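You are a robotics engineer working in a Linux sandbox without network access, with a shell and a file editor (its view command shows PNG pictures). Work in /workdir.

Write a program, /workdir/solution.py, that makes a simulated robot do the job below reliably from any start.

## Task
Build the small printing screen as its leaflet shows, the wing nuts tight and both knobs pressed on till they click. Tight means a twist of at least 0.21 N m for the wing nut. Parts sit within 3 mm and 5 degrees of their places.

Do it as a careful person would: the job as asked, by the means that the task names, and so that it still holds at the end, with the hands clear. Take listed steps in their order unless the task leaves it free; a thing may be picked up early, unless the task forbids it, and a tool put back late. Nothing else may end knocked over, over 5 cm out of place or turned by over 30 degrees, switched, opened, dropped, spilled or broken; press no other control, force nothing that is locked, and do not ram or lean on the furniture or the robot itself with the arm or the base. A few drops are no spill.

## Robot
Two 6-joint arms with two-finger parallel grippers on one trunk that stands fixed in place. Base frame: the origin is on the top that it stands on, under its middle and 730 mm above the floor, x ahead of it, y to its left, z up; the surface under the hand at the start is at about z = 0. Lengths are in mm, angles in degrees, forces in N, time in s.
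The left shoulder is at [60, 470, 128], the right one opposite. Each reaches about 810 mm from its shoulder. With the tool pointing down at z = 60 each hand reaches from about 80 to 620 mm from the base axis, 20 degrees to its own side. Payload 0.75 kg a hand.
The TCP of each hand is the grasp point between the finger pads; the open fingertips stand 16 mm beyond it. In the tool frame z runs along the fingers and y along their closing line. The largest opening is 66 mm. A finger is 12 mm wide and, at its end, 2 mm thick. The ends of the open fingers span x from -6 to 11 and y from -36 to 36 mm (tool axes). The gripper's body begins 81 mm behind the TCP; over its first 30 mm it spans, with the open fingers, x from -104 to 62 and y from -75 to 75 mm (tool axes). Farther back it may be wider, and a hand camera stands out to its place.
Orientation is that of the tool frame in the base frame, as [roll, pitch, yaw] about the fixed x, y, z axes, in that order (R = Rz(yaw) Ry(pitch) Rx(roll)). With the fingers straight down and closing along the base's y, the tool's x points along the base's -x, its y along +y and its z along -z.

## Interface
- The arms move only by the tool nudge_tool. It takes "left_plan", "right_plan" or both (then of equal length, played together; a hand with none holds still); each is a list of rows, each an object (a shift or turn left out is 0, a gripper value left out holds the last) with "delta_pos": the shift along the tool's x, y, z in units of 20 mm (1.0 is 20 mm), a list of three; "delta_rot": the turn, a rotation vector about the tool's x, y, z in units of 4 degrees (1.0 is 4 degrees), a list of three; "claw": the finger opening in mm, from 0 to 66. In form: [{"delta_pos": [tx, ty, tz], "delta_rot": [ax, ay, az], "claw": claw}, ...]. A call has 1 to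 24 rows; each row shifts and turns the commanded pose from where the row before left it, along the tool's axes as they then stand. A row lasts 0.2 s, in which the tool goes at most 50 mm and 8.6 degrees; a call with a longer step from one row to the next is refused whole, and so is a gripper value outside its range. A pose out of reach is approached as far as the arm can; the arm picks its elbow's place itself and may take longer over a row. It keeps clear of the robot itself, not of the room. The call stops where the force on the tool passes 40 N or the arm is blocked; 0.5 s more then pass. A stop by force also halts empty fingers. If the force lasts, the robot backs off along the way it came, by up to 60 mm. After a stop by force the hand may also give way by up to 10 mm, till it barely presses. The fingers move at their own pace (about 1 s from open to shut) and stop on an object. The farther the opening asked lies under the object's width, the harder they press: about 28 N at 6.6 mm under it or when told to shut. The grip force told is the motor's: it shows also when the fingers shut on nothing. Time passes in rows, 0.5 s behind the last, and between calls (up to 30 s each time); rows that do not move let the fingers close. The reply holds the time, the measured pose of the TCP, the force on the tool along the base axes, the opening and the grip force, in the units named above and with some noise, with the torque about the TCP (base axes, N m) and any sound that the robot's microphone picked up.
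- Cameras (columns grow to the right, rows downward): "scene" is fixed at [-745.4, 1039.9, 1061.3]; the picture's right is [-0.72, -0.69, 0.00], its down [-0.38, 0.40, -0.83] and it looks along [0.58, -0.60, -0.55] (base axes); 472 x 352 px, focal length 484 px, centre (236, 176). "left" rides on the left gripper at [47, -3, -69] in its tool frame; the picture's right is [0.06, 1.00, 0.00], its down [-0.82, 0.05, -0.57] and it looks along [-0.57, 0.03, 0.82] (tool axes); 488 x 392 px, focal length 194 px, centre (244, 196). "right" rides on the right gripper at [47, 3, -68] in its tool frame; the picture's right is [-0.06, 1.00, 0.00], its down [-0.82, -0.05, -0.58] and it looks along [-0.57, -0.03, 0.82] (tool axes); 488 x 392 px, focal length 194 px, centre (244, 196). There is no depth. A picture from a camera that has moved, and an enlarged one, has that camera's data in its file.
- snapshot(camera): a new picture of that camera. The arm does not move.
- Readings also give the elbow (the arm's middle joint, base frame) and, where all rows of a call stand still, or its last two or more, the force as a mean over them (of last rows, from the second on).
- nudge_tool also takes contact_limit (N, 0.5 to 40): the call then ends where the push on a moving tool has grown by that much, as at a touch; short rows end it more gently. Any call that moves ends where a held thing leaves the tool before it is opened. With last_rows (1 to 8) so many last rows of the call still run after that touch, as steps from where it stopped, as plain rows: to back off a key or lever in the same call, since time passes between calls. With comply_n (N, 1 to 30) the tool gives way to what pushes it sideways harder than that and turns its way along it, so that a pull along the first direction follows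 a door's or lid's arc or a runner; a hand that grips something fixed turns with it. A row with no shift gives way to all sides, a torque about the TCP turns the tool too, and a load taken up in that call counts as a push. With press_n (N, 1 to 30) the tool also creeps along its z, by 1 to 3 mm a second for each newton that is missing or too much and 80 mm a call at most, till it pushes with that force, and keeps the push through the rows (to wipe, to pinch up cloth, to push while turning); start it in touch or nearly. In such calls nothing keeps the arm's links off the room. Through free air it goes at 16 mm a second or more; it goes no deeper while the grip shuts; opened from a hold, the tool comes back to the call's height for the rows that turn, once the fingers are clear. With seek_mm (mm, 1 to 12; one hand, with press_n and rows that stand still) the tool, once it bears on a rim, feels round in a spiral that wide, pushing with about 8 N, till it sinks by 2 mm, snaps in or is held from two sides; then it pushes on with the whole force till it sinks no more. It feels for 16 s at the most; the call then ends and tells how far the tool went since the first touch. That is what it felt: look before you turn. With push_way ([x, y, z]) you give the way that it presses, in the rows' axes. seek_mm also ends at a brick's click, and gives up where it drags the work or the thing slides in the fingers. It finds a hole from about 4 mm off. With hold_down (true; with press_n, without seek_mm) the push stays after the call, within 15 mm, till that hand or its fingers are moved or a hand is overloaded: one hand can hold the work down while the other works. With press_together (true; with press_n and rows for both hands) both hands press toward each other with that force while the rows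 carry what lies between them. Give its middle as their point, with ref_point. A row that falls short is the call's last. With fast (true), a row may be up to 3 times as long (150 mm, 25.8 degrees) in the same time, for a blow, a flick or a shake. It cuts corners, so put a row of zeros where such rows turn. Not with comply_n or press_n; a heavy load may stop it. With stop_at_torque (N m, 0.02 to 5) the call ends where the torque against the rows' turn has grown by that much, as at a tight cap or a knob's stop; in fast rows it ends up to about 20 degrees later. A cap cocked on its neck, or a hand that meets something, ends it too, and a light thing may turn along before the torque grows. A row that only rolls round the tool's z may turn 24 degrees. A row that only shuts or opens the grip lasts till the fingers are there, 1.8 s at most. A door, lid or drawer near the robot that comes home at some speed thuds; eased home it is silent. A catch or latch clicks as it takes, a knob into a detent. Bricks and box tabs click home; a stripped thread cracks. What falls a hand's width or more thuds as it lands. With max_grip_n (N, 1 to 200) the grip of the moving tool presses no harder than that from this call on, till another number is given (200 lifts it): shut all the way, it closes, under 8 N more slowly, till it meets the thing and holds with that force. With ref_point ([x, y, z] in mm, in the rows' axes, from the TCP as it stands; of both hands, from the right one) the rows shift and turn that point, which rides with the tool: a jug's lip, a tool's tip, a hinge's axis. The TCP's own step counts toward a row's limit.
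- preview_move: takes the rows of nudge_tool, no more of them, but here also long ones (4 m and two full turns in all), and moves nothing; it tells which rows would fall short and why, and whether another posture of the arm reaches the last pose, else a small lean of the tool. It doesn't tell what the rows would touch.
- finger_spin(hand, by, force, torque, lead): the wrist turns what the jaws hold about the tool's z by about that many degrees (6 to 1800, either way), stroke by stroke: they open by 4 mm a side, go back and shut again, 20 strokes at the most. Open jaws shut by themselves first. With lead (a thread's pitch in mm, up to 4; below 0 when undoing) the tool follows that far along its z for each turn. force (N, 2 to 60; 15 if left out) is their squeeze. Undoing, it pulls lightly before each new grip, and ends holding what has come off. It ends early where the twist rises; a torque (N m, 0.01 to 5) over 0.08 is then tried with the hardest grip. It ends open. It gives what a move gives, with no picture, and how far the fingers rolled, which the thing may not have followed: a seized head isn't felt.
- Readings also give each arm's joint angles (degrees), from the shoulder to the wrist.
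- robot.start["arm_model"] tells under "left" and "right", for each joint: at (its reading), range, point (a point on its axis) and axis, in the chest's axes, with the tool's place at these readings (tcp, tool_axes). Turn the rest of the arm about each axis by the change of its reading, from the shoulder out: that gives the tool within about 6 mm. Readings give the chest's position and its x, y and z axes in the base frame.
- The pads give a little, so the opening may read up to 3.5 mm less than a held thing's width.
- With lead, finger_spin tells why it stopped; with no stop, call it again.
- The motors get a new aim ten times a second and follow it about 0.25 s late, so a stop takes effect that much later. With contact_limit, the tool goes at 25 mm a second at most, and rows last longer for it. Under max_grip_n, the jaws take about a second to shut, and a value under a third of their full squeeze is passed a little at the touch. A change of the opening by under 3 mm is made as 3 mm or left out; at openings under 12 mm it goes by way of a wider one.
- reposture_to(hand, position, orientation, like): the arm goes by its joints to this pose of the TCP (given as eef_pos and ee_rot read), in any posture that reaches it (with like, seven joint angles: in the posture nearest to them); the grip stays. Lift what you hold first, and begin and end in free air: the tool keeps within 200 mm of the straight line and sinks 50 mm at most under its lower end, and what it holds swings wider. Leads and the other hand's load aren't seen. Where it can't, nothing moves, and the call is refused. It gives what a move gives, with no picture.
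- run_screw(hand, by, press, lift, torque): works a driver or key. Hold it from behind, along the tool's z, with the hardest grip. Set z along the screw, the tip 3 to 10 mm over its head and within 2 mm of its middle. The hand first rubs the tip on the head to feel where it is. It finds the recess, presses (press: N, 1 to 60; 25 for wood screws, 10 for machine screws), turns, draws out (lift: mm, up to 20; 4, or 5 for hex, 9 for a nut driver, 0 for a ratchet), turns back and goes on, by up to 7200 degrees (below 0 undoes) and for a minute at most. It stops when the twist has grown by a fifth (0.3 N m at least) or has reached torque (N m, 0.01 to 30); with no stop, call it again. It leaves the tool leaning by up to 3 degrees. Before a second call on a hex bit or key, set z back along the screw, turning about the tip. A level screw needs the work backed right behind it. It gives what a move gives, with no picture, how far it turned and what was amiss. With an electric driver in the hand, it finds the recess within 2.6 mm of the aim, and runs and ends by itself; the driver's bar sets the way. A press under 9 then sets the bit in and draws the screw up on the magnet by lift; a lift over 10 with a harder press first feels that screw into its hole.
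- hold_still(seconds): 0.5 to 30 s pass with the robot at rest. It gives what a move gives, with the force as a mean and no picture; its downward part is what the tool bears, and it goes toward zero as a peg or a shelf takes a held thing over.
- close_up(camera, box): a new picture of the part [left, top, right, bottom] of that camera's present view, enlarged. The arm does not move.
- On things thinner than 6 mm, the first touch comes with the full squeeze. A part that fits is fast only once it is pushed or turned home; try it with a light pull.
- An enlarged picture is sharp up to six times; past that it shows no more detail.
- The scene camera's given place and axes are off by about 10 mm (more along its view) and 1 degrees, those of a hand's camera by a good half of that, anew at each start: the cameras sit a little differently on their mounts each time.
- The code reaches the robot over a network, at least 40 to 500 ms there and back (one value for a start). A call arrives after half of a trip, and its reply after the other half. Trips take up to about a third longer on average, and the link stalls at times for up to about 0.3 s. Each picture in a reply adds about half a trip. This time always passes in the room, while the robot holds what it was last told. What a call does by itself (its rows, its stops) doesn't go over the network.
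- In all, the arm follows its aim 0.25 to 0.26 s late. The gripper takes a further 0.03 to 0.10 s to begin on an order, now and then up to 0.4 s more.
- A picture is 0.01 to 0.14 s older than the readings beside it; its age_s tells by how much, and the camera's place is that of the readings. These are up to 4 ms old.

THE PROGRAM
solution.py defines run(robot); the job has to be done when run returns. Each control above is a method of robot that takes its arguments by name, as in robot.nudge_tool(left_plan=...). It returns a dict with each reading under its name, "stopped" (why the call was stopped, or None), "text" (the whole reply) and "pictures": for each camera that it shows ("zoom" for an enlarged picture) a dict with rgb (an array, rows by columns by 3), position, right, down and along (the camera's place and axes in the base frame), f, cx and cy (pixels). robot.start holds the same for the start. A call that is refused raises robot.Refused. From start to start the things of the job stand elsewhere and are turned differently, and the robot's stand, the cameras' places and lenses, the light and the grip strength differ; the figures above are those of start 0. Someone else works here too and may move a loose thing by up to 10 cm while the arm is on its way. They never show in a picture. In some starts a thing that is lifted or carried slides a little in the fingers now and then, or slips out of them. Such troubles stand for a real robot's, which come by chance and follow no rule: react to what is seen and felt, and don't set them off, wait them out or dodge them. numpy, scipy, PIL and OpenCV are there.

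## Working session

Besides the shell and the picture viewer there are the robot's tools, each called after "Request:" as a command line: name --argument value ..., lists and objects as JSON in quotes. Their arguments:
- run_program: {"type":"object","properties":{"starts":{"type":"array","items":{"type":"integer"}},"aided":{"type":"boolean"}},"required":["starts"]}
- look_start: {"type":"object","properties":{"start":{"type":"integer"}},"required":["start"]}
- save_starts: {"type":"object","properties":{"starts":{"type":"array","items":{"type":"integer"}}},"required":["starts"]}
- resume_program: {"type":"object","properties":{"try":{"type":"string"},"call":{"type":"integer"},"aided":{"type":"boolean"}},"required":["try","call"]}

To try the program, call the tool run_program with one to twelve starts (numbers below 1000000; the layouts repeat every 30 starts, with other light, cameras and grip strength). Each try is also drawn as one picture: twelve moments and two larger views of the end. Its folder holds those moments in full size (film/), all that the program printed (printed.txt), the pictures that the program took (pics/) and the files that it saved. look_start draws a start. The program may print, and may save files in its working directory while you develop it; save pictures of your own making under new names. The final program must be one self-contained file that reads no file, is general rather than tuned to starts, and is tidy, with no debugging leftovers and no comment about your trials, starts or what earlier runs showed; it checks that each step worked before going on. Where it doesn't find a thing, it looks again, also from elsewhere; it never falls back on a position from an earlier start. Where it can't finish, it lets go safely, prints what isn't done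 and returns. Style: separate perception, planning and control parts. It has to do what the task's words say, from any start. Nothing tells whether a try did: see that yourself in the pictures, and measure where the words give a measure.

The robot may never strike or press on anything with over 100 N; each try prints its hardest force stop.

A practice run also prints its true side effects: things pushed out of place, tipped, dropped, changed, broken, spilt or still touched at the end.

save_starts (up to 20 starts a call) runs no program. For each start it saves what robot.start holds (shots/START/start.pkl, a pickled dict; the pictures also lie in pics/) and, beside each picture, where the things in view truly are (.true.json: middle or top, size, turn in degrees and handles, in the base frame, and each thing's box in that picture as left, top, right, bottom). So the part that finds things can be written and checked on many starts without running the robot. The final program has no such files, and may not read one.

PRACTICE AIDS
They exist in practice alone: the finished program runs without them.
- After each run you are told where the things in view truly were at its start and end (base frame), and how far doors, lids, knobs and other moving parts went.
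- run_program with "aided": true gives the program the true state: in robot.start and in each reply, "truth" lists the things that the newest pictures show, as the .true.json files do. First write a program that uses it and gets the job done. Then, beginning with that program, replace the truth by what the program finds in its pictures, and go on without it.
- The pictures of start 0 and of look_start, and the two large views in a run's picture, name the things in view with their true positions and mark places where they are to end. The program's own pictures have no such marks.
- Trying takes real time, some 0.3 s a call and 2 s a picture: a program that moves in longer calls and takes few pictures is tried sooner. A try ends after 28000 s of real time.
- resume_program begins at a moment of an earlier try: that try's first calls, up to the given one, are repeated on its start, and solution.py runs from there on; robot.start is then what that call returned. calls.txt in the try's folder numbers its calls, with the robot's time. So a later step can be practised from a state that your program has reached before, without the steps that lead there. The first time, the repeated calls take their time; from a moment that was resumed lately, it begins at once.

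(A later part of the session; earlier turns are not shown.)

View /workdir/pics/m.png

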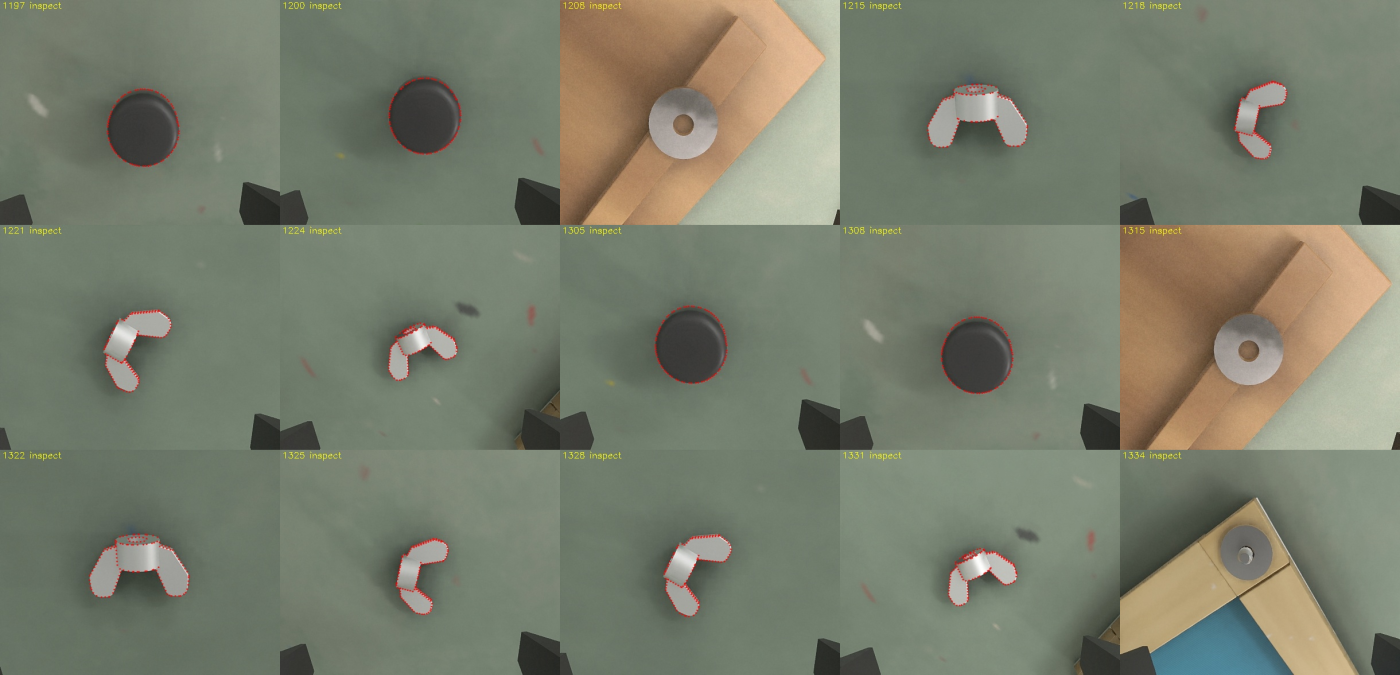

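```bash
cd /workdir; rm -rf /tmp/src_bak2; cp -r src /tmp/src_bak2; cat > /tmp/ed.py <<'EOF'
import re,sys
def sub(path,old,new,count=1):
    p='/workdir/src/'+path; s=open(p).read()
    assert s.count(old)>=1,(path,old[:60]); assert count==0 or s.count(old)==count,(path,old[:60],s.count(old))
    open(p,'w').write(s.replace(old,new))
def method(path,name,new):
    """replace a def (with decorator) by new text ('' deletes)"""
    p='/workdir/src/'+path; s=open(p).read()
    m=list(re.finditer(r'^( *)(@\w+.*\n *)?def '+name+r'\(',s,re.M)); assert len(m)==1,(name,len(m)); m=m[0]
    ind=len(m.group(1)); e=re.compile(r'\n\n+(?= {0,%d}[^ \n])'%ind).search(s,m.end())
    end=e.start()+1 if e else len(s)
    if new: s=s[:m.start()]+new.strip('\n')+'\n'+s[end:]
    else: s=s[:m.start()]+s[e.end():] if e and (ind==0 or s[e.end()]==' ') else s[:m.start()].rstrip('\n')+'\n'+s[end:]
    open(p,'w').write(s)
EOF
cp /tmp/ed.py dev/ed.py; cat > /tmp/e1.py <<'EOF'
import sys; sys.path.insert(0,'/workdir/dev')
from ed import *
A='h_arm.py'
sub(A,"COMPLIANCE = np.array([0.126, 0.126, 0.115, 0.7, 0.43, 1.0])\n","COMPLIANCE = np.array([0.126, 0.126, 0.115, 0.7, 0.43, 1.0])\nRUN_UP = np.array([0.4, 0.8, 0.8, 0.7, 0.7, 0.7])\n")
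sub(A,"    JOINT_SETS = [np.array(s, bool) for s in itertools.product((0, 1), repeat=6) if any(s)]\n\n","")
sub(A,"self.aim, self.in_step = self.q, False","self.aim, self.lag, self.in_step = self.q, np.zeros(6), False")
sub(A,"- load * COMPLIANCE\n","- load * COMPLIANCE + self.lag\n")
method(A,'sync','''
    def sync(self):
        """Makes the robot's command known, in free air: where it is, or after a stop a little higher."""
        swung = [forward(self.side, self.q - (0, a, -b, 0, 0, 0)) for a, b in ((2, 0), (6, 4), (12, 8))]
        for goal in [self.command] if self.in_step else [shift(z=15) @ self.read] + swung:
            turn = Rotation.from_matrix(goal[:3, :3]).as_euler("xyz", degrees=True)
            if within_limits(solve_joints(self.side, goal), -3):
                try:
                    self.take(self.robot.reposture_to(hand=self.side, position=goal[:3, 3].tolist(), orientation=turn.tolist(),
                                                      like=list(self.reply[self.side + "_joint angles"])))
                except self.robot.Refused:
                    continue
                self.command, self.aim, self.lag, self.in_step = goal, solve_joints(self.side, goal), np.zeros(6), True
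                return
''')
method(A,'settle','''
    def settle(self, goal, across, points=((0, 0, 0),), tries=14):
        """Runs up to a pose from above, learning the joints' lag, till these points of the tool are in line."""
        q = self.joints(goal)
        for attempt in range(tries):
            middle, half = self.slack(q)
            self.send([q + middle + half - (2 * half + RUN_UP) * t for t in (1, 1, 0.5, 0)], rest=1)
            self.lag = np.clip(self.lag + (q - self.q) * max(0.8 / (attempt + 1) ** 0.8, 0.25), -1.5, 1.5)
            low = goal[2, 3] - self.tool[2, 3]
            miss = apply(goal, points) - apply(self.swung_up(self.tool, low), points)
            worst = max(np.linalg.norm(miss * (1, 1, 0.5), axis=1).max() / across, abs(low) / 2.5)
            if worst < 1 + attempt / 12:
                break
        note('settled', attempt + 1, worst, self.lag)

    def come_down(self, goal, across, rise=13.0, beyond=0.0):
        """Lines the tool up over a goal and lowers it there, or a little beyond."""
        self.settle(self.swung_up(goal, rise), across, tries=6)
        self.dip(self.tool[2, 3] - goal[2, 3] + beyond)
''')
method(A,'joint_step','')
method(A,'wiggle','')
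method(A,'dip','''
    def dip(self, depth, force=0.0):
        """Lowers the tool by the shoulder alone, which keeps it on its line, and presses with this force."""
        goal = self.q.copy()
        goal[1] += depth / -jacobian(self.side, self.q)[2, 1]
        middle, half = self.slack(goal)
        self.send([goal + middle + (0, half[1], 0, 0, 0, 0) + self.give(goal, force)], rest=1)
''')
S='i_skills.py'
sub(S,"load=self.load())\n        if norm(pose_error(goal","load=self.load())\n            arm.sync()\n        if norm(pose_error(goal")
sub(S,'''        ready = arm.swung_up(tool, 7)
        arm.line(ready, 12)
        arm.settle(ready, 1.0, 2.5, 2.0, 2.0, 3)
        if grip.touch:
            arm.dip(pose_error(arm.tool, tool)[2] + 2)
            arm.relax()
        else:
            arm.line(tool, 4)
''','''        arm.come_down(tool, 1.2, beyond=1.5 * grip.touch)
        if grip.touch:
            arm.relax()
''')
sub(S,'''        ready = arm.swung_up(tool, 7)
        arm.line(ready, 8)
        arm.settle(ready, 2, 1.5, 3, 5, 2)
        arm.dip(pose_error(arm.tool, tool)[2] + 1.5)
''','''        arm.come_down(tool, 2.5, 7, 1.5)
''')
sub(S,"        arm.settle(goal @ handle, 3, 2, 2, 1.5, 2)\n","")
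method(S,'set_on_pins','''
    def set_on_pins(self, goal):
        """Lines the held part up just above the pins and dips it onto them."""
        arm, kind = self.arm, self.part.kind
        entry = shift(z=kind.drop) @ goal @ inverse(self.held)
        pins = apply(self.held, pin_places(kind))
        arm.settle(arm.swung_up(entry, 6 if kind in (NUT, KNOB) else 4.5), 0.7 if kind in BARS else 0.45, pins)
        arm.dip(self.heights_over(goal).mean() - kind.drop + (1 if kind is NUT else 6 if kind in BARS else 5))
        note('dipped', pose_error(arm.tool @ self.held, goal))
''')
method(S,'slide_down','''
    def slide_to(self, goal, height):
        """Moves the held part along its pins to this height over a goal."""
        self.arm.line(shift(z=height) @ goal @ inverse(self.held), 6)
        note('slid', height, pose_error(self.arm.tool @ self.held, goal))
''')
method(S,'seat_bar','''
    def seat_bar(self, goal):
        """Slides a bar down its studs, bearing outward so that the laps' shoulders clear each other."""
        outward = unit((goal[:3, 3] - self.scene.panel[:3, 3]) * (1, 1, 0))
        for along in (0, 1.5, -1.5, 0):
            self.slide_to(shift(*2.2 * outward) @ goal @ shift(x=along), 12.5)
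            self.slide_to(shift(*3.0 * outward) @ goal @ shift(x=along), -1)
            self.look_at_hold()
            note('seated', self.heights_over(goal))
            if self.heights_over(goal).max() < 4:
                return True
        return False
''')
sub(S,"            self.slide_down(goal)\n","            self.slide_to(goal, 2)\n")
sub(S,'''        ready = arm.swung_up(tool, 6)
        arm.set_grip(0)
        arm.line(ready)
        arm.settle(ready, 1.5, 2, 3, 5, 3)
        arm.dip(pose_error(arm.tool, tool)[2] + 1)
''','''        arm.set_grip(0)
        arm.come_down(tool, 1.8, 6, 1)
''')
sub(S,'''        if norm(pose_error(tool, arm.tool)) > 6:
            arm.line(tool, 6)
        arm.settle(tool, 1.0, 1.5, 1.5, 4, 3)
''','''        self.close_in(tool, 1.4)
''')
sub(S,'''        arm.line(tool, 6)
        arm.settle(tool, 0.8, 1.2, 1.5, 4, 4)
''','''        self.close_in(tool, 1.0)
''')
sub(S,'''    def turn_with(self''','''    def close_in(self, tool, across):
        """Brings the open fingers round a nut, unless they are there already."""
        arm = self.arm
        miss = pose_error(tool, arm.tool)
        if abs(miss[5]) > 4 and arm.roll(-miss[5]):
            raise Blocked("the hand can't turn to a wing nut")
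        if norm(miss[:2]) > across or abs(miss[2]) > 1.5 or norm(miss[3:5]) > 2:
            arm.come_down(tool, 0.7 * across, 10)

    def turn_with(self''')
J='j_job.py'
sub(J,"            helper.arm.sync()\n","")
sub(J,"                hand.arm.sync()\n                hand.rise(115)","                hand.rise(115)")
M='e_map.py'
method(M,'board','''
    def board(self, known):
        """The cells of the washers' rest: wood outside the known cells that is much wider than a bar."""
        wood = filled(self.wood & ~known)
        return grown(opened(wood, 84), 24) & wood
''')
K='e_stock.py'
sub(K,"-stencil_mask(p).sum()","-int(stencil_mask(p).sum())")
sub(K,"    panel, board = cells_under(scene.panel, 136, 106), table.board()\n","    panel = cells_under(scene.panel, 136, 106)\n    board = table.board(grown(panel, 8))\n")
sub(S,'''        found = small_part_at(picture, p, self.scene.floor_under(p, [part]), part.kind, others)
''','''        floors = dict.fromkeys((self.scene.floor_under(p, [part]), 0.0, RAIL_TOP))
        found = next(filter(None, (small_part_at(picture, p, floor, part.kind, others) for floor in floors)), None)
''')
EOF
python3 /tmp/e1.py && python3 dev/build.py dev/wrap.py && python3 -m py_compile solution.py
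```

```text
(no output)
```

Request:
run_program --starts '[0,1]'

```text
start 0: the program ran to its end; ended at 2082 s after 1919 calls; force stops 0; side effects: none; picture: runs/041_start0/film.png
truly, at the start (base frame, mm): stencil panel middle [302.0, 39.0, 15.0], turned -86.0 degrees; long frame bar middle [410.0, 227.0, 10.0], turned 0.0 degrees; short frame bar middle [203.0, -177.0, 16.0], turned 25.0 degrees; long frame bar middle [355.0, 299.0, 10.0], turned 2.0 degrees; short frame bar middle [498.0, -103.0, 16.0], turned 93.0 degrees; washer middle [257.0, 419.0, 18.0], turned -126.0 degrees; washer middle [349.0, 426.0, 18.0], turned -126.0 degrees; washer middle [314.0, 378.0, 18.0], turned -126.0 degrees; lifting knob middle [287.0, -350.0, 15.0], turned 67.0 degrees; lifting knob middle [447.0, -238.0, 15.0], turned -149.0 degrees; wing nut middle [398.0, -145.0, 7.0], turned 154.0 degrees; wing nut middle [415.0, -447.0, 7.0], turned 91.0 degrees; wing nut middle [341.0, -263.0, 7.0], turned -162.0 degrees; washer rest middle [303.0, 422.0, 9.0], turned -126.0 degrees; screen leaflet middle [661.0, 40.0, 133.0], turned -88.0 degrees; can middle [450.0, 568.0, 68.0], turned -90.0 degrees
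truly, at the end (base frame, mm): stencil panel middle [307.0, 33.0, 15.0], turned -86.0 degrees; long frame bar middle [392.0, 38.0, 12.0], turned -86.0 degrees; short frame bar middle [315.0, -83.0, 18.0], turned 4.0 degrees; long frame bar middle [221.0, 27.0, 12.0], turned -86.0 degrees; short frame bar middle [298.0, 149.0, 18.0], turned 4.0 degrees; washer middle [400.0, -77.0, 23.0], turned 159.0 degrees; washer middle [229.0, -89.0, 23.0], turned -30.0 degrees; washer middle [383.0, 155.0, 23.0], turned -143.0 degrees; lifting knob middle [287.0, -350.0, 15.0], turned 67.0 degrees; lifting knob middle [447.0, -238.0, 15.0], turned -149.0 degrees; wing nut middle [398.0, -145.0, 7.0], turned 154.0 degrees; wing nut middle [490.0, -345.0, 7.0], turned 163.0 degrees; wing nut middle [229.0, -89.0, 37.0], turned -138.0 degrees; wing nut middle [341.0, -263.0, 7.0], turned -162.0 degrees; washer rest middle [303.0, 422.0, 9.0], turned -126.0 degrees; can middle [450.0, 568.0, 68.0], turned -90.0 degrees
truly, parts that move: glue can nozzle slides from 0 (shut) to 3 (open) mm: -0 at the start, -0 to -0 on the way, -0 at the end
Trying again: a long bar did not go on.
Trying again: a long bar did not go on.
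Trying again: a washer did not go on.
Trying again: a wing nut is not on its stud.
Trying again: a wing nut is not on its stud.
Trying again: a wing nut is not on its stud.
Trying again: a wing nut is not on its stud.
Trying again: a wing nut is not on its stud.
Trying again: a wing nut is not on its stud.
Trying again: a wing nut is not on its stud.
Trying again: a wing nut is not on its stud.
Trying again: a wing nut is not on its stud.
Not done: 4 of the wing nuts.
Not done: 2 of the knobs.

start 1: the program ran to its end; ended at 1609 s after 1326 calls; force stops 8, the hardest at 58 N; side effects: none; picture: runs/041_start1/film.png
truly, at the start (base frame, mm): stencil panel middle [253.0, -48.0, 15.0], turned -18.0 degrees; long frame bar middle [388.0, 299.0, 10.0], turned 169.0 degrees; short frame bar middle [202.0, -291.0, 16.0], turned 180.0 degrees; long frame bar middle [407.0, 186.0, 10.0], turned 172.0 degrees; short frame bar middle [468.0, 25.0, 16.0], turned -98.0 degrees; washer middle [399.0, 446.0, 18.0], turned -78.0 degrees; washer middle [411.0, 387.0, 18.0], turned -78.0 degrees; washer middle [467.0, 460.0, 18.0], turned -78.0 degrees; washer middle [480.0, 401.0, 18.0], turned -78.0 degrees; lifting knob middle [461.0, -185.0, 15.0], turned 7.0 degrees; lifting knob middle [563.0, -261.0, 15.0], turned -51.0 degrees; wing nut middle [347.0, -389.0, 7.0], turned 57.0 degrees; wing nut middle [383.0, -460.0, 7.0], turned 63.0 degrees; wing nut middle [299.0, -220.0, 7.0], turned -147.0 degrees; wing nut middle [434.0, -265.0, 7.0], turned -170.0 degrees; screen leaflet middle [667.0, 31.0, 133.0], turned -94.0 degrees
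truly, at the end (base frame, mm): stencil panel middle [252.0, -48.0, 15.0], turned -18.0 degrees; long frame bar middle [280.0, 33.0, 12.0], turned 162.0 degrees; short frame bar middle [163.0, -320.0, 16.0], turned 175.0 degrees; long frame bar middle [225.0, -130.0, 12.0], turned -18.0 degrees; short frame bar middle [468.0, 25.0, 16.0], turned -98.0 degrees; washer middle [399.0, 446.0, 18.0], turned -78.0 degrees; washer middle [467.0, 460.0, 18.0], turned -78.0 degrees; lifting knob middle [461.0, -185.0, 15.0], turned 7.0 degrees; lifting knob middle [563.0, -261.0, 15.0], turned -51.0 degrees; wing nut middle [347.0, -389.0, 7.0], turned 57.0 degrees; wing nut middle [383.0, -460.0, 7.0], turned 63.0 degrees; wing nut middle [299.0, -220.0, 7.0], turned -147.0 degrees; wing nut middle [434.0, -265.0, 7.0], turned -170.0 degrees; washer rest middle [439.0, 424.0, 9.0], turned -78.0 degrees; can middle [450.0, 568.0, 68.0], turned -90.0 degrees; calico middle [298.0, 623.0, 1.0], its own corners [[214.0, 711.0, 1.0], [209.0, 544.0, 1.0], [376.0, 537.0, 1.0], [382.0, 704.0, 1.0]], 100% lying open
truly, parts that move: glue can nozzle slides from 0 (shut) to 3 (open) mm: -0 at the start, -0 to -0 on the way, -0 at the end
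Trying again: a long bar did not go on.
Trying again: a long bar did not go on.
Trying again: stopped in row 2 (right hand): the force on the tool passed its limit at 46 N (the readings are from after the stop); the commanded pose is now the measured one.
Trying again: stopped in row 2 (right hand): the force on the tool passed its limit at 46 N (the readings are from after the stop); the commanded pose is now the measured one.
Trying again: a short bar did not go on.
Trying again: stopped in row 2 (right hand): the force on the tool passed its limit at 45 N (the readings are from after the stop); the commanded pose is now the measured one.
Trying again: stopped in row 2 (right hand): the force on the tool passed its limit at 57 N (the readings are from after the stop); the commanded pose is now the measured one.
Trying again: stopped in row 1 (right hand): the force on the tool passed its limit at 40 N (the readings are from after the stop); the commanded pose is now the measured one.
Trying again: stopped in row 5 (right hand): the force on the tool passed its limit at 40 N (the readings are from after the stop); the commanded pose is now the measured one.
Trying again: stopped in row 2 (right hand): the force on the tool passed its limit at 58 N (the readings are from after the stop); the commanded pose is now the measured one.
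Trying again: stopped in row 2 (right hand): the force on the tool passed its limit at 45 N (the readings are from after the stop); the commanded pose is now the measured one.
Not done: 2 of the short bars.
Not done: 4 of the washers.
Not done: 4 of the wing nuts.
Not done: 2 of the knobs.
```

```bash
cd /workdir; ls -d runs/04*
```

```text
runs/040_start3
runs/041_start0
runs/041_start1
```

```bash
cd /workdir; dev/n.sh 041_start0 146 420 130 | grep -v -E '^[0-9]+ (pins|fits|gripped|survey)' | head -50; echo; dev/n.sh 041_start1 140 330 130 | grep -v -E '^[0-9]+ (pins|fits|gripped|survey)' | head -40
```

```text
150 transfer left long bar [357.4 296.3 10.9] tilt 0.63 -> 1 [218.9 30.1 2] 0.0 cost 1.41 leans 180.0 179.37
154 check long bar 0.94 293 [-1 0 -0.8 0 -0.3 -0.1]
159 settled 4 0.95 [-0 0.2 -0.1 -0.1 -0.3 -0.1]
160 at grip [1.1 0.5 1.2 0.2 -0 0.2]
166 hold 0.85 485 [-8.7 -0.3 3 -0 0.7 0.1]
166 panel 0.95 226 [0.2 -0.3 0 -0.4 0 -0.3]
182 settled 14 3.02 [0 -0.1 -0.2 -0.1 -0.1 -0]
183 dipped [1.8 -3.6 29.1 -0.1 -0 0]
183 hold 0.91 261 [0.2 -0 -0 0.1 0.3 -0]
183 on pins [0.5 1.3] 0.19
186 hold 0.84 482 [-0.1 0 0 -0 -0.1 -0]
186 panel 0.95 217 [-0.1 -0.2 0.2 -0.4 -0.1 -0.1]
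194 settled 6 0.76 [-0 -0.1 -0.2 -0.1 -0.2 -0.1]
195 dipped [-0.2 0.1 29.2 -0.1 0 -0.2]
195 hold 0.88 264 [-2.5 -0.1 -0 0.2 0.1 -0]
195 on pins [1 1.3] 0.35
198 hold 0.85 480 [2.6 0.1 0.1 -0.1 0.1 -0]
198 panel 0.95 223 [0.2 0.2 -0 -0.4 -0.1 0]
207 settled 7 0.87 [-0 -0.2 0 -0.1 -0.3 -0.1]
208 dipped [-0.1 0.4 29.3 -0.1 -0 0.1]
208 hold 0.89 264 [-2.9 -0.1 -0 0.4 0.2 -0]
208 on pins [1 1.3] 0.46
211 hold 0.85 477 [3.1 0.1 0.1 -0.4 0.1 0]
211 panel 0.95 221 [0.1 0.1 -0.1 -0.4 -0.1 -0]
225 settled 12 0.94 [-0 0 -0.4 -0.1 -0.1 -0.1]
226 dipped [0 0.2 29.2 -0.2 -0.1 0.1]
226 hold 0.9 263 [-3 -0.1 -0 0.3 0.3 -0]
226 on pins [1 1.2] 0.38
228 SETBACK a long bar did not go on
232 hold 0.9 280 [2.3 0.2 0.2 -0.1 0.2 -0.1]
234 settled 1 0.78 [-0 0.1 -0.2 -0 -0.2 0]
235 put 1 [1.7 -1.6 0.7 -0.3 -0.3 -0] tilt 0.35
313 panel again [np.float64(0.89), np.float64(0.89), np.float64(0.92)] [0 0.1 0.1 0.5 0.1 0.4]
316 transfer left long bar [412 224.3 10.9] tilt 0.17 -> 1 [219.4 29.9 2] 0.0 cost 1.5 leans 180.0 179.83
320 check long bar 0.96 293 [-0.2 0.1 -0.9 -0.1 0.1 -0.1]
323 settled 2 0.61 [-0 -0.1 0 0.1 -0.3 -0.1]
324 at grip [-1.1 0.5 -1.4 0.1 0.3 0.1]
330 hold 0.88 496 [-1 -0.3 0.3 0.1 0 -0]
330 panel 0.96 220 [0.1 -0.5 0 -0.3 -0.1 -0.3]
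339 settled 7 1.11 [0.1 -0 -0.2 -0.1 -0.3 0]
340 dipped [0.5 -1 24.6 0.6 0.1 -0.2]
340 hold 0.94 264 [-3.6 -0.2 3.3 0.7 3.3 -0.1]
340 on pins [-14.8 1] 3.64
345 hold 0.84 486 [-1.3 0.2 0.3 -0.7 0.2 0]
345 panel 0.97 228 [-0.1 -0.8 0.2 -0.3 0 0.4]
352 settled 5 1.26 [-0.1 -0 -0.3 -0.1 -0.1 -0.2]
353 dipped [-0 0.8 28.9 -0.2 -0.2 -0]
353 hold 0.89 268 [-1.9 -0.1 0.1 0.3 0.2 -0]
353 on pins [0.8 0.7] 0.33
356 hold 0.85 487 [2 0.1 -0.1 -0.3 0 0]

147 panel again [np.float64(0.93), np.float64(0.89), np.float64(0.95)] [0.3 0.6 -0.7 0 -0.1 0.1]
152 transfer left long bar [392.8 294 9.6] tilt 0.78 -> 0 [281 29.4 2] 0.0 cost 1.84 leans 180.0 179.22
156 check long bar 0.94 290 [-0.3 0.3 0.7 0.2 0 -0.1]
158 settled 1 0.54 [0 -0 -0.1 -0.2 0.1 0]
159 at grip [-0.1 -0.4 -0.9 -0 0.2 0.3]
165 hold 0.88 489 [-6.7 0.2 0.3 0 -0.1 -0.3]
165 panel 0.93 203 [-0 -0.9 -0 -0.2 -0.2 0]
173 settled 6 1.29 [-0.2 -0 -0.3 -0 -0.1 -0.2]
174 dipped [0.6 0.2 28.9 -0 0 -0]
174 hold 0.93 270 [1 -0 -0.1 0.1 -0 -0]
174 on pins [0.8 0.8] 0.41
176 hold 0.87 491 [-1.1 -0 0.1 0 0 0]
176 panel 0.94 194 [-0 0 -0.2 -0.2 -0.2 -0]
182 settled 4 1.02 [-0.1 0.1 -0.3 0 -0.1 -0.2]
183 dipped [-0.4 0.3 28.9 -0.1 -0 -0]
183 hold 0.93 270 [1.1 -0 -0.1 0.1 0.1 -0]
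183 on pins [0.8 0.7] 0.4
185 hold 0.86 489 [-1 0.1 0.1 -0.2 0.1 0]
185 panel 0.93 193 [0 -0.3 -0.1 -0.3 -0.2 -0]
189 settled 2 0.28 [-0.1 -0.2 -0.1 0.1 -0.3 -0.2]
190 dipped [0.4 0.1 29 -0.1 -0 0]
190 hold 0.92 279 [1.5 -0 -0.1 0 0.1 -0]
190 on pins [0.9 0.8] 0.42
192 hold 0.87 477 [-4.8 -1.4 -0.3 4.8 0 0]
192 panel 0.93 198 [-0.1 0.4 -0.1 -0.2 -0.2 0]
199 settled 5 0.85 [-0.1 0.1 -0.3 -0.1 -0.2 -0.2]
200 dipped [0.8 -1 29.3 0.1 -0 0]
200 hold 0.91 250 [4.4 0.1 -0 -0.4 0 0]
200 on pins [1.2 1.1] 0.41
202 SETBACK a long bar did not go on
206 hold 0.89 255 [-0.7 0.3 0.2 -0.7 -0.1 -0]
208 settled 1 0.7 [0 0 -0.2 -0.2 -0 0.2]
209 put 1 [0.5 -1.3 -0.4 -0.2 0.2 -0.1] tilt 0.47
287 panel again [np.float64(0.94), np.float64(0.9), np.float64(0.94)] [0.4 0.1 -0.1 0.4 0.1 -0.1]
290 transfer left long bar [410.7 179.9 9.4] tilt 0.35 -> 0 [281.5 28.6 2] 0.0 cost 2.29 leans 180.0 179.65
294 check long bar 0.95 290 [-1.2 0.3 1.1 0 -0 -0]
297 settled 2 0.43 [-0.1 -0.1 0.1 -0.1 -0.1 -0.1]
298 at grip [-0 0.9 0.7 0.1 0.3 0.2]
305 hold 0.89 491 [-6.7 0.2 0.5 0.2 -0 -0.4]
305 panel 0.93 205 [-0.3 -0.3 0.1 -0.2 -0.1 0.1]
```

```bash
cd /workdir; cat dev/ks.py; ls runs/041_start0/k_01[5-9]* | grep jpg | tr '\n' ' '; python3 - <<'EOF'
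import cv2,numpy as np,glob
fs=[glob.glob('/workdir/runs/041_start0/k_016*_hold.jpg')[0],glob.glob('/workdir/runs/041_start0/k_016*_panel.jpg')[0],glob.glob('/workdir/runs/041_start0/k_019*_hold.jpg')[0],glob.glob('/workdir/runs/041_start1/k_016*_hold.jpg')[0],glob.glob('/workdir/runs/041_start1/k_016*_panel.jpg')[0],glob.glob('/workdir/runs/041_start1/k_017*_hold.jpg')[0]]
im=[cv2.resize(cv2.imread(f),(488,392)) for f in fs]
cv2.imwrite('/workdir/pics/m.png',np.vstack([np.hstack(im[:3]),np.hstack(im[3:])]))
EOF
```

```text
import sys,glob,cv2,numpy as np
run=sys.argv[1]; lo=int(sys.argv[2]) if len(sys.argv)>2 else 0; hi=int(sys.argv[3]) if len(sys.argv)>3 else 99999
pat=sys.argv[4] if len(sys.argv)>4 else ''
fs=[f for f in sorted(glob.glob(f'/workdir/runs/{run}*/k_*{pat}*.jpg')) if lo<=int(f.split('/k_')[1][:4])<=hi]
ims=[cv2.resize(cv2.imread(f),(488,392)) for f in fs][:20]; cols=min(len(ims),3 if len(ims)<=6 else 4 if len(ims)<=12 else 5)
S=np.zeros((392*((len(ims)+cols-1)//cols),488*cols,3),np.uint8)
for k,i in enumerate(ims): S[k//cols*392:k//cols*392+392,k%cols*488:k%cols*488+488]=i
s=min(1,1400/S.shape[1]); cv2.imwrite('/workdir/pics/m.png',cv2.resize(S,None,fx=s,fy=s,interpolation=cv2.INTER_AREA)); print(len(fs))
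runs/041_start0/k_0155_check.jpg runs/041_start0/k_0168_hold.jpg runs/041_start0/k_0168_panel.jpg runs/041_start0/k_0168_pins.jpg runs/041_start0/k_0184_hold.jpg runs/041_start0/k_0188_hold.jpg runs/041_start0/k_0188_panel.jpg runs/041_start0/k_0188_pins.jpg runs/041_start0/k_0196_hold.jpg 
```

View /workdir/pics/m.png

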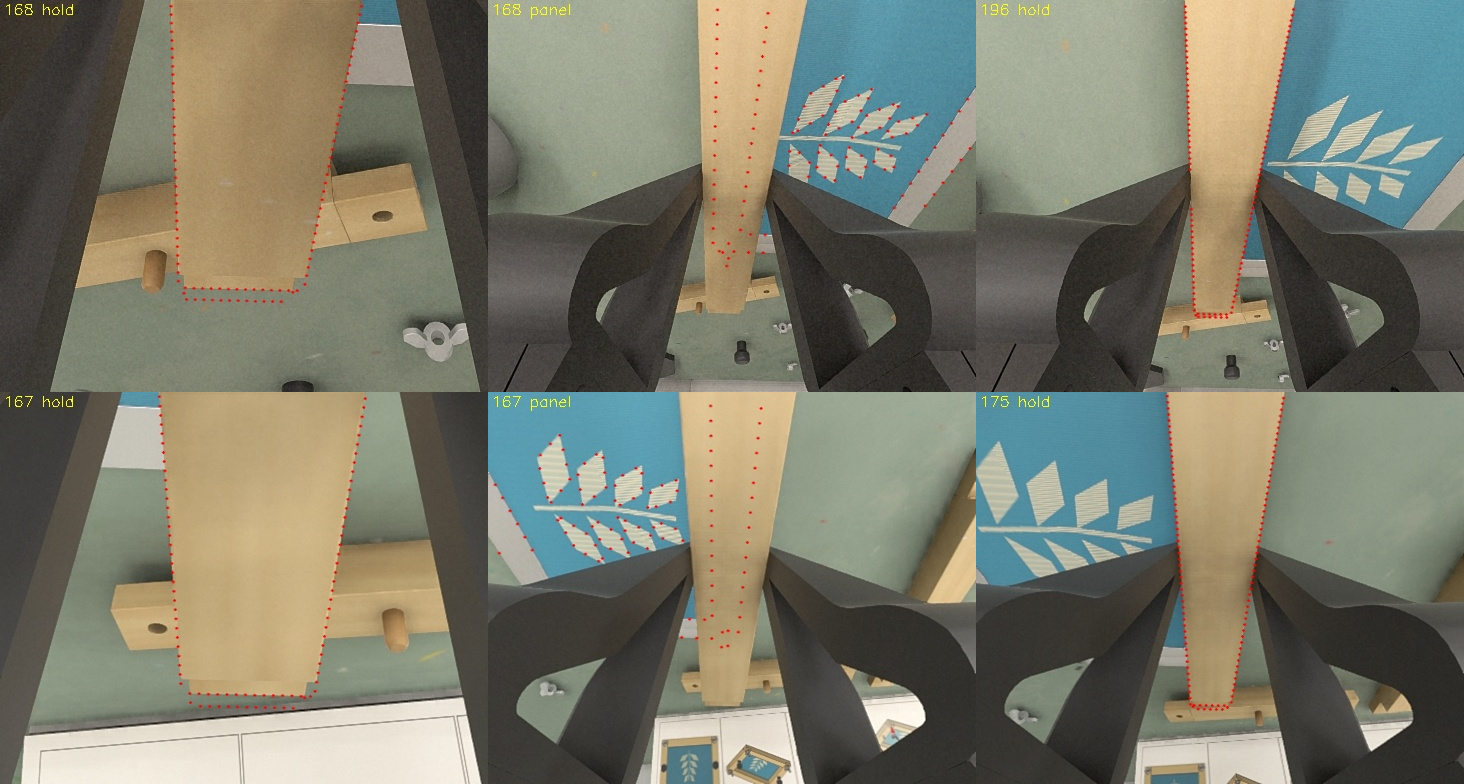

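```bash
cd /workdir; cat src/c_edges.py; sed -n 1,60p src/b_models.py | grep -n -E 'class|def |"""' ; cat dev/dv.py | head -60; ls runs/041_start0/pics | head -4; ls runs/041_start0/pics | wc -l
```

```text
# ======================================================================================
# Perception: pictures, and fitting a model's pose to their edges
# ======================================================================================


class Picture:
    """A picture, its camera's pose, and the posed models that may hide things in it."""

    def __init__(self, data, camera, blockers=()):
        self.rgb = np.ascontiguousarray(data["rgb"][..., :3])
        self.f, self.centre = data["f"], np.array([data["cx"], data["cy"]], float)
        self.size = np.array(self.rgb.shape[1::-1])
        self.camera, self.blockers = camera, list(blockers)
        self.smooth = cv2.GaussianBlur(np.sqrt(self.rgb.astype(np.float32) + 8) * 16, (0, 0), 0.8)
        steps = np.linalg.norm(self.smooth[2:] - self.smooth[:-2], axis=2)
        self.faint = 3.0 + 1.5 * float(np.percentile(steps, 40))

    def relative_to(self, frame):
        """The same picture with all poses given in another frame."""
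        other, back = copy.copy(self), inverse(frame)
        other.camera = back @ self.camera
        other.blockers = [(model, back @ T, margin) for model, T, margin in self.blockers]
        return other

    def project(self, X):
        Y = apply(inverse(self.camera), X)
        return self.centre + self.f * Y[..., :2] / np.maximum(Y[..., 2:], 1e-3)

    def inside(self, uv, border=3.0):
        return np.all((uv > border) & (uv < self.size - border), axis=-1)

    def on_plane(self, uv, z):
        """Where the rays through these pixels meet the height z."""
        uv = np.asarray(uv, float)
        rays = np.concatenate([(uv - self.centre) / self.f, np.ones_like(uv[..., :1])], -1) @ self.camera[:3, :3].T
        return self.camera[:3, 3] + rays * (z - self.camera[2, 3]) / np.minimum(rays[..., 2:], -1e-3)

    def hidden(self, X, extra=()):
        hidden = np.zeros(len(X), bool)
        for model, T, margin in self.blockers + list(extra):
            back = inverse(T)
            hidden |= model.hides(apply(back, self.camera[:3, 3]), apply(back, X), margin)
        return hidden

    def shows(self, X, border=3.0):
        return self.inside(self.project(X), border) & ~self.hidden(X)

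    def colours(self, uv):
        grid = (uv - 0.5).astype(np.float32)
        return cv2.remap(self.smooth, grid[..., 0], grid[..., 1], cv2.INTER_LINEAR, borderMode=cv2.BORDER_REPLICATE)


def edge_samples(picture, model, T, blockers, limit=350):
    """Evenly spaced points (model frame) on the edges that the picture should show."""
    eye = apply(inverse(T), picture.camera[:3, 3])
    a, b, weight, owner = model.edges_seen_from(eye)
    ua, ub = picture.project(apply(T, a)), picture.project(apply(T, b))
    length = np.linalg.norm(ub - ua, axis=1) * (picture.inside(ua) | picture.inside(ub))
    ends = np.cumsum(np.minimum(length, 200))
    if not len(ends) or ends[-1] < 10:
        return np.zeros((0, 3)), np.zeros((0, 3)), np.zeros(0)
    step = max(2.0, ends[-1] / limit)
    places = np.arange(step / 2, ends[-1], step)
    k = np.searchsorted(ends, places)
    X = b[k] + (a - b)[k] * ((ends[k] - places) / np.minimum(length[k], 200))[:, None]
    world = apply(T, X)
    keep = picture.inside(picture.project(world), 4) & ~model.self_hidden(eye, X, owner[k])
    keep &= ~picture.hidden(world, blockers)
    return X[keep], unit(b - a)[k][keep], weight[k][keep]


def match_edges(picture, world, along, reach):
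    """For each point: the nearest strong edge across its line, the line's normal, the edge's clarity."""
    uv = picture.project(world)
    tangent = unit(picture.project(world + 0.05 * along) - uv)
    normal = np.c_[tangent[:, 1], -tangent[:, 0]]
    offsets = np.arange(-np.ceil(reach) - 2, np.ceil(reach) + 2.1, 0.5)
    line = uv[:, None] + normal[:, None] * offsets[None, :, None]
    profile = sum(picture.colours(line + tangent[:, None] * s) for s in (-1.5, 0, 1.5)) / 3
    slope = np.linalg.norm(profile[:, 4:] - profile[:, :-4], axis=2)
    left, middle, right = slope[:, :-2], slope[:, 1:-1], slope[:, 2:]
    offsets = offsets[3:-3]
    merit = np.sqrt(middle) * np.exp(-0.7 * (offsets / reach) ** 2) * ((middle >= left) & (middle > right))
    rows, k = np.arange(len(uv)), merit.argmax(1)
    a, b, c = left[rows, k], middle[rows, k], right[rows, k]
    offset = offsets[k] + 0.25 * np.clip((c - a) / np.maximum(2 * b - a - c, 1e-6), -1, 1)
    clarity = np.clip(b / picture.faint - 1, 0, 1) * (merit[rows, k] > 0)
    return uv + normal * offset[:, None], normal, clarity


class Fit:
    """A fitted pose, the share of its edges that were found, and how well the edges fix it."""

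    def __init__(self, T, quality=0.0, count=0, information=None):
        self.pose, self.quality, self.count, self.information = T, quality, count, information


def fit_model(pictures, model, start, spread, search, prior=None, blockers=()):
    """Moves the model from `start` till its edges lie on those of the pictures.

    The spread says how far the pose may lie from the prior: turns about and shifts along the
    base axes at the model's origin. The search lists how far (mm) to look for edges in each round.
    """
    prior = start if prior is None else prior
    stiffness = 1 / np.array(spread, float) ** 2
    fit = Fit(start)
    for distance in search:
        T, matches = fit.pose, []
        for picture in pictures:
            X, along, weight = edge_samples(picture, model, T, blockers)
            if len(X) > 5:
                depth = np.median(apply(inverse(picture.camera) @ T, X)[:, 2])
                scale = picture.f / depth
                reach = float(np.clip(distance * scale, 2.0, 60.0))
                found = match_edges(picture, apply(T, X), along @ T[:3, :3].T, reach)
                matches.append((picture, X, weight, reach, 0.25 + 0.08 * scale, *found))
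        if not matches:
            return Fit(T)
        for _ in range(3):
            H, g, found, total = np.zeros((6, 6)), np.zeros(6), 0.0, 0.0
            for picture, X, weight, reach, noise, edge, normal, clarity in matches:
                world = apply(T, X)
                Y = apply(inverse(picture.camera), world)
                miss = ((edge - picture.project(world)) * normal).sum(1)
                pull = np.c_[normal, -(normal * Y[:, :2]).sum(1) / Y[:, 2]] * (picture.f / Y[:, 2:])
                pull = pull @ picture.camera[:3, :3].T
                J = np.c_[np.radians(np.cross(world - T[:3, 3], pull)), pull]
                w = weight * clarity / (1 + (miss / max(reach / 3, noise)) ** 2) ** 2
                w *= min(1.0, 40 / weight.sum()) / max(noise, reach / 10) ** 2
                H += J.T @ (J * w[:, None])
                g += J.T @ (w * miss)
                found += (weight * clarity * np.exp(-(miss / (2.5 * noise)) ** 2)).sum()
                total += weight.sum()
            back = pose_error(prior, T)[[3, 4, 5, 0, 1, 2]]
            step = np.linalg.solve(H + np.diag(stiffness), g + stiffness * back)
            T = pose(rot_of(step[:3]) @ T[:3, :3], T[:3, 3] + step[3:])
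        fit = Fit(T, found / total, sum(len(match[1]) for match in matches), H)
    return fit


def camera_pose(data):
    U, _, V = np.linalg.svd(np.c_[data["right"], data["down"], data["along"]])
    return pose(U @ V, data["position"])
6:class Solid:
7:    """A convex hull whose edges are rounded by adding a ball to it."""
9:    def __init__(self, points, rounding=0.0, crease=1.0, weight=1.0):
23:    def hides(self, eye, X, margin):
24:        """Which of the points lie behind or in this solid, grown by the margin."""
31:    def faces_touched(self, X):
36:class Line:
37:    """An outline on a face, such as a hole or a print."""
41:    def __init__(self, points, normal=(0, 0, 1), weight=1.0, closed=True):
47:def moved(piece, T):
48:    """A copy of a solid or a line at another pose."""
56:class Model:
57:    def __init__(self, pieces):
import sys,pickle,json,glob,time,os,subprocess
subprocess.run(['python3','/workdir/dev/build.py','lib'])
sys.path.insert(0,'/workdir/dev')
from sol import *
np.set_printoptions(precision=2,suppress=True,linewidth=200)
def load(png):
    d=json.load(open(png[:-4]+'.json')); d['rgb']=cv2.imread(png)[...,::-1]; return d
def draw(pic,items,k=2,blockers=(),gamma=.8,img=None):
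    if img is None:
        img=cv2.resize((255*(pic.rgb[...,::-1]/255.)**gamma).astype(np.uint8),None,fx=k,fy=k,interpolation=cv2.INTER_CUBIC)
    for j,(m,T) in enumerate(items):
        X,al,w=edge_samples(pic,m,T,blockers)
        for p in pic.project(apply(T,X)): cv2.circle(img,tuple(int(round((v*k-.5)*16)) for v in p),14,[(0,0,255),(255,0,255),(0,255,255),(255,80,0)][j%4],-1,cv2.LINE_AA,4)
    return img
def sheet(ims,cols,out='/workdir/pics/m.png',scale=1):
    h=max(i.shape[0] for i in ims);w=max(i.shape[1] for i in ims)
    S=np.zeros((h*((len(ims)+cols-1)//cols),w*cols,3),np.uint8)
    for k,i in enumerate(ims): S[k//cols*h:k//cols*h+i.shape[0],k%cols*w:k%cols*w+i.shape[1]]=i
    cv2.imwrite(out,cv2.resize(S,None,fx=scale,fy=scale,interpolation=cv2.INTER_AREA))
def read_pose(r,s): return pose(Rotation.from_euler('xyz',r[s+'_ee_rot'],degrees=True).as_matrix(),r[s+'_eef_pos'])
def cal_of(L,side):
    c=Calibration(side,np.eye(4),L['cals'][side][0]); c.seen_mount,c.errors=L['cals'][side][1:]; return c
def pic_of(c,d,gap):
    q=c.joints_of_picture(d); T=c.tool(q); p=Picture(d,T@c.mount(),finger_blockers(T,gap)); p.q,p.tool,p.side=q,T,c.side; return p
def survey(folder):
    L=pickle.load(open(folder+'/log.pkl','rb')); C={s:cal_of(L,s) for s in ('left','right')}
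    truth={}
    for t in L['truth']:
        if 'centre' in t: truth[t['name'],tuple(t['centre'])]=t
    return [pic_of(C[s],d,g) for s,d,g in L['survey']],list(truth.values()),L
SURVEYS=sorted(glob.glob('/workdir/runs/019_start*'))+['/workdir/runs/018_start0','/workdir/runs/018_start3']
000_left.json
000_left.png
000_right.json
000_right.png
986
```

```bash
cd /workdir; dev/n.sh 041_start0 420 1240 120 | grep -E '^[0-9]+ (transfer|SETB|seated|on pins|settled [0-9][0-9]|sits|spin|twist|press|put|helper)' | tail -52; echo; dev/n.sh 041_start1 500 700 200 | grep -v -E '^[0-9]+ (pins|fits|gripped|survey)' | head -30
```

```text
488 seated [2.5 1.5]
493 sits True 0.92 [-0.4 -1] 0.23
493 transfer left long bar [408.6 223.4 7.9] tilt 0.47 -> 0 [390.4 40.2 2.7] 0.28 cost 5.3 leans 180.0 179.8
520 on pins [-5.5 -8.3] 0.72
523 seated [17.9 18]
526 seated [0.8 1.6]
531 sits True 0.66 [1 0.3] 0.3
537 transfer right short bar [204.2 -179.5 18] tilt 0.74 -> 0 [315.2 -80.2 2.5] 0.36 cost 2.72 leans 180.0 179.04
560 on pins [-5.5 -4.7] 0.39
563 seated [9.6 7.7]
566 seated [10 9.8]
569 seated [0.5 3.4]
574 sits True 1.39 [1 0.6] 0.17
580 transfer left short bar [499.2 -106.5 17.2] tilt 0.64 -> None [370 290 0] 0.0 cost 58.54 leans 140.0 140.31
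599 put 1 [2 -1.5 0.5 0.1 -0.4 0.1] tilt 0.47
603 transfer left short bar [368.1 291.6 16] tilt 0.0 -> 1 [295.9 149.5 2.3] 0.25 cost 2.65 leans 180.0 179.75
628 on pins [-6.9 -5.5] 1.33
631 seated [8.9 7.8]
634 seated [7.6 7.8]
637 seated [1 0.8]
642 sits True 0.52 [0.1 0.2] 0.08
659 transfer left washer [260 416.5 17.9] tilt 0.84 -> 2 [210.6 142.6 22.5] 0.11 cost 0.71 leans 180.0 179.2
679 on pins [-7.1] 5.34
684 sits True 0.93 [-1] 0.23
684 transfer left washer [316.6 375.3 17.8] tilt 0.67 -> 1 [381.5 157.7 23.8] 0.31 cost 12.01 leans 180.0 179.08
706 on pins [-3.3] 0.65
710 sits True 0.84 [-1] 0.19
710 transfer left washer [351.5 423.7 17.7] tilt 0.87 -> 0 [401.9 -72.7 23.3] 0.22 cost 28.84 leans 158.0 157.11
734 on pins [0.6] 2.0
750 on pins [0.9] 1.42
762 on pins [1.2] 1.32
780 on pins [1.3] 0.92
782 SETBACK a washer did not go on
791 put 1 [2.1 -0.9 1.6 -0.2 -0.3 0.1] tilt 0.63
883 transfer left washer [350.6 424.2 17.4] tilt 0.75 -> 3 [231.2 -88.9 22] 0.0 cost 10.47 leans 168.0 167.33
912 on pins [-0.7] 0.8
927 on pins [-4.9] 5.23
931 sits True 0.31 [-0.2] 0.23
931 transfer left washer [295.1 464.9 17.6] tilt 0.91 -> 0 [402.9 -75 22.5] 0.16 cost 56.14 leans 148.0 148.78
958 on pins [-0.1] 0.42
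971 on pins [0.3] 0.17
985 on pins [-4.9] 0.16
989 sits True 0.55 [-0.2] 0.28
1010 transfer right wing nut [412 -449.6 7.6] tilt 90.39 -> None [411.4 -292.4 2.1] 18.0 cost 27.39 leans 148.0 139.61
1029 put 1 [2.1 0.8 0 -0.2 -0.3 -0.2] tilt 17.7
1036 transfer right wing nut [410.6 -291.5 9.8] tilt 0.79 -> 3 [232 -88.4 25.4] 0.22 cost 13.25 leans 180.0 179.4
1063 sits True 0.4 [5.3] 0.18
1079 press on [-0.3 -1.9 0.5 -0.5 -0.1 0.2]
1088 spin [1.2 2.9 1.3 0.2 -0.3 -0.3] height 6.42
1093 SETBACK a wing nut is not on its stud
1193 press on [-0.9 1.5 0.5 0.1 0.4 -0]
1194 SETBACK a wing nut is not on its stud

502 check long bar 0.96 293 [-0.4 -0.5 0.3 -0.2 -0.4 0.1]
505 settled 2 0.73 [-0 -0.1 0.1 -0 -0.2 -0.2]
506 at grip [-0.6 -0.8 -0.8 0 0.2 -0]
514 hold 0.91 496 [-1 -0 -0.1 0.1 -0.6 0.2]
514 panel 0.96 187 [-0.3 0.6 0.3 0 -0.2 0]
523 settled 7 0.7 [0 0.1 -0.2 -0 -0.1 0]
524 dipped [0.1 -0.6 22.1 -0.3 0.2 0.2]
524 hold 0.94 270 [-0.6 0 0 -0 0.1 -0]
524 on pins [-6.5 -5.8] 0.22
526 slid 12.5 [0.8 1.2 13.6 0.2 -0.2 0.1]
527 slid -1 [0.5 2.2 0.4 0.7 -0.1 -0]
527 hold 0.96 270 [-0 -0.1 -0 0.2 0 0]
527 seated [0.2 0.8]
532 panel 0.96 196 [-0.3 -0.2 0.7 0 0.1 -0.1]
532 check long bar 0.96 287 [-0.3 0.2 -0.1 -0 -0.2 0]
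532 sits True 0.36 [0.2 -0.4] 0.06
532 transfer right short bar [201.6 -296.2 16.4] tilt 0.41 -> 0 [362.9 -90.4 2.5] 0.11 cost 2.13 leans 180.0 179.49
538 check short bar 0.89 305 [-0.5 0.4 0.4 0.4 0 -0.1]
545 settled 6 1.73 [0.5 1.4 1.1 0.6 0.2 0.7]
546 SETBACK stopped in row 2 (right hand): the force on the tool passed its limit at 46 N (the readings are from after the stop); the commanded pose is now the measured one
623 panel again [np.float64(0.93), np.float64(0.91), None] [0.2 0.1 -1.2 0.2 0.1 -0]
623 transfer right short bar [197.3 -300.2 16.6] tilt 0.22 -> 0 [363.1 -90.3 2] 0.0 cost 5.19 leans 180.0 179.78
630 check short bar 0.89 306 [-0.2 0.4 0.1 0.3 -0.1 -0.1]
637 settled 6 1.7 [0.7 1.3 1.2 0.6 0.4 0.9]
638 SETBACK stopped in row 2 (right hand): the force on the tool passed its limit at 46 N (the readings are from after the stop); the commanded pose is now the measured one
```

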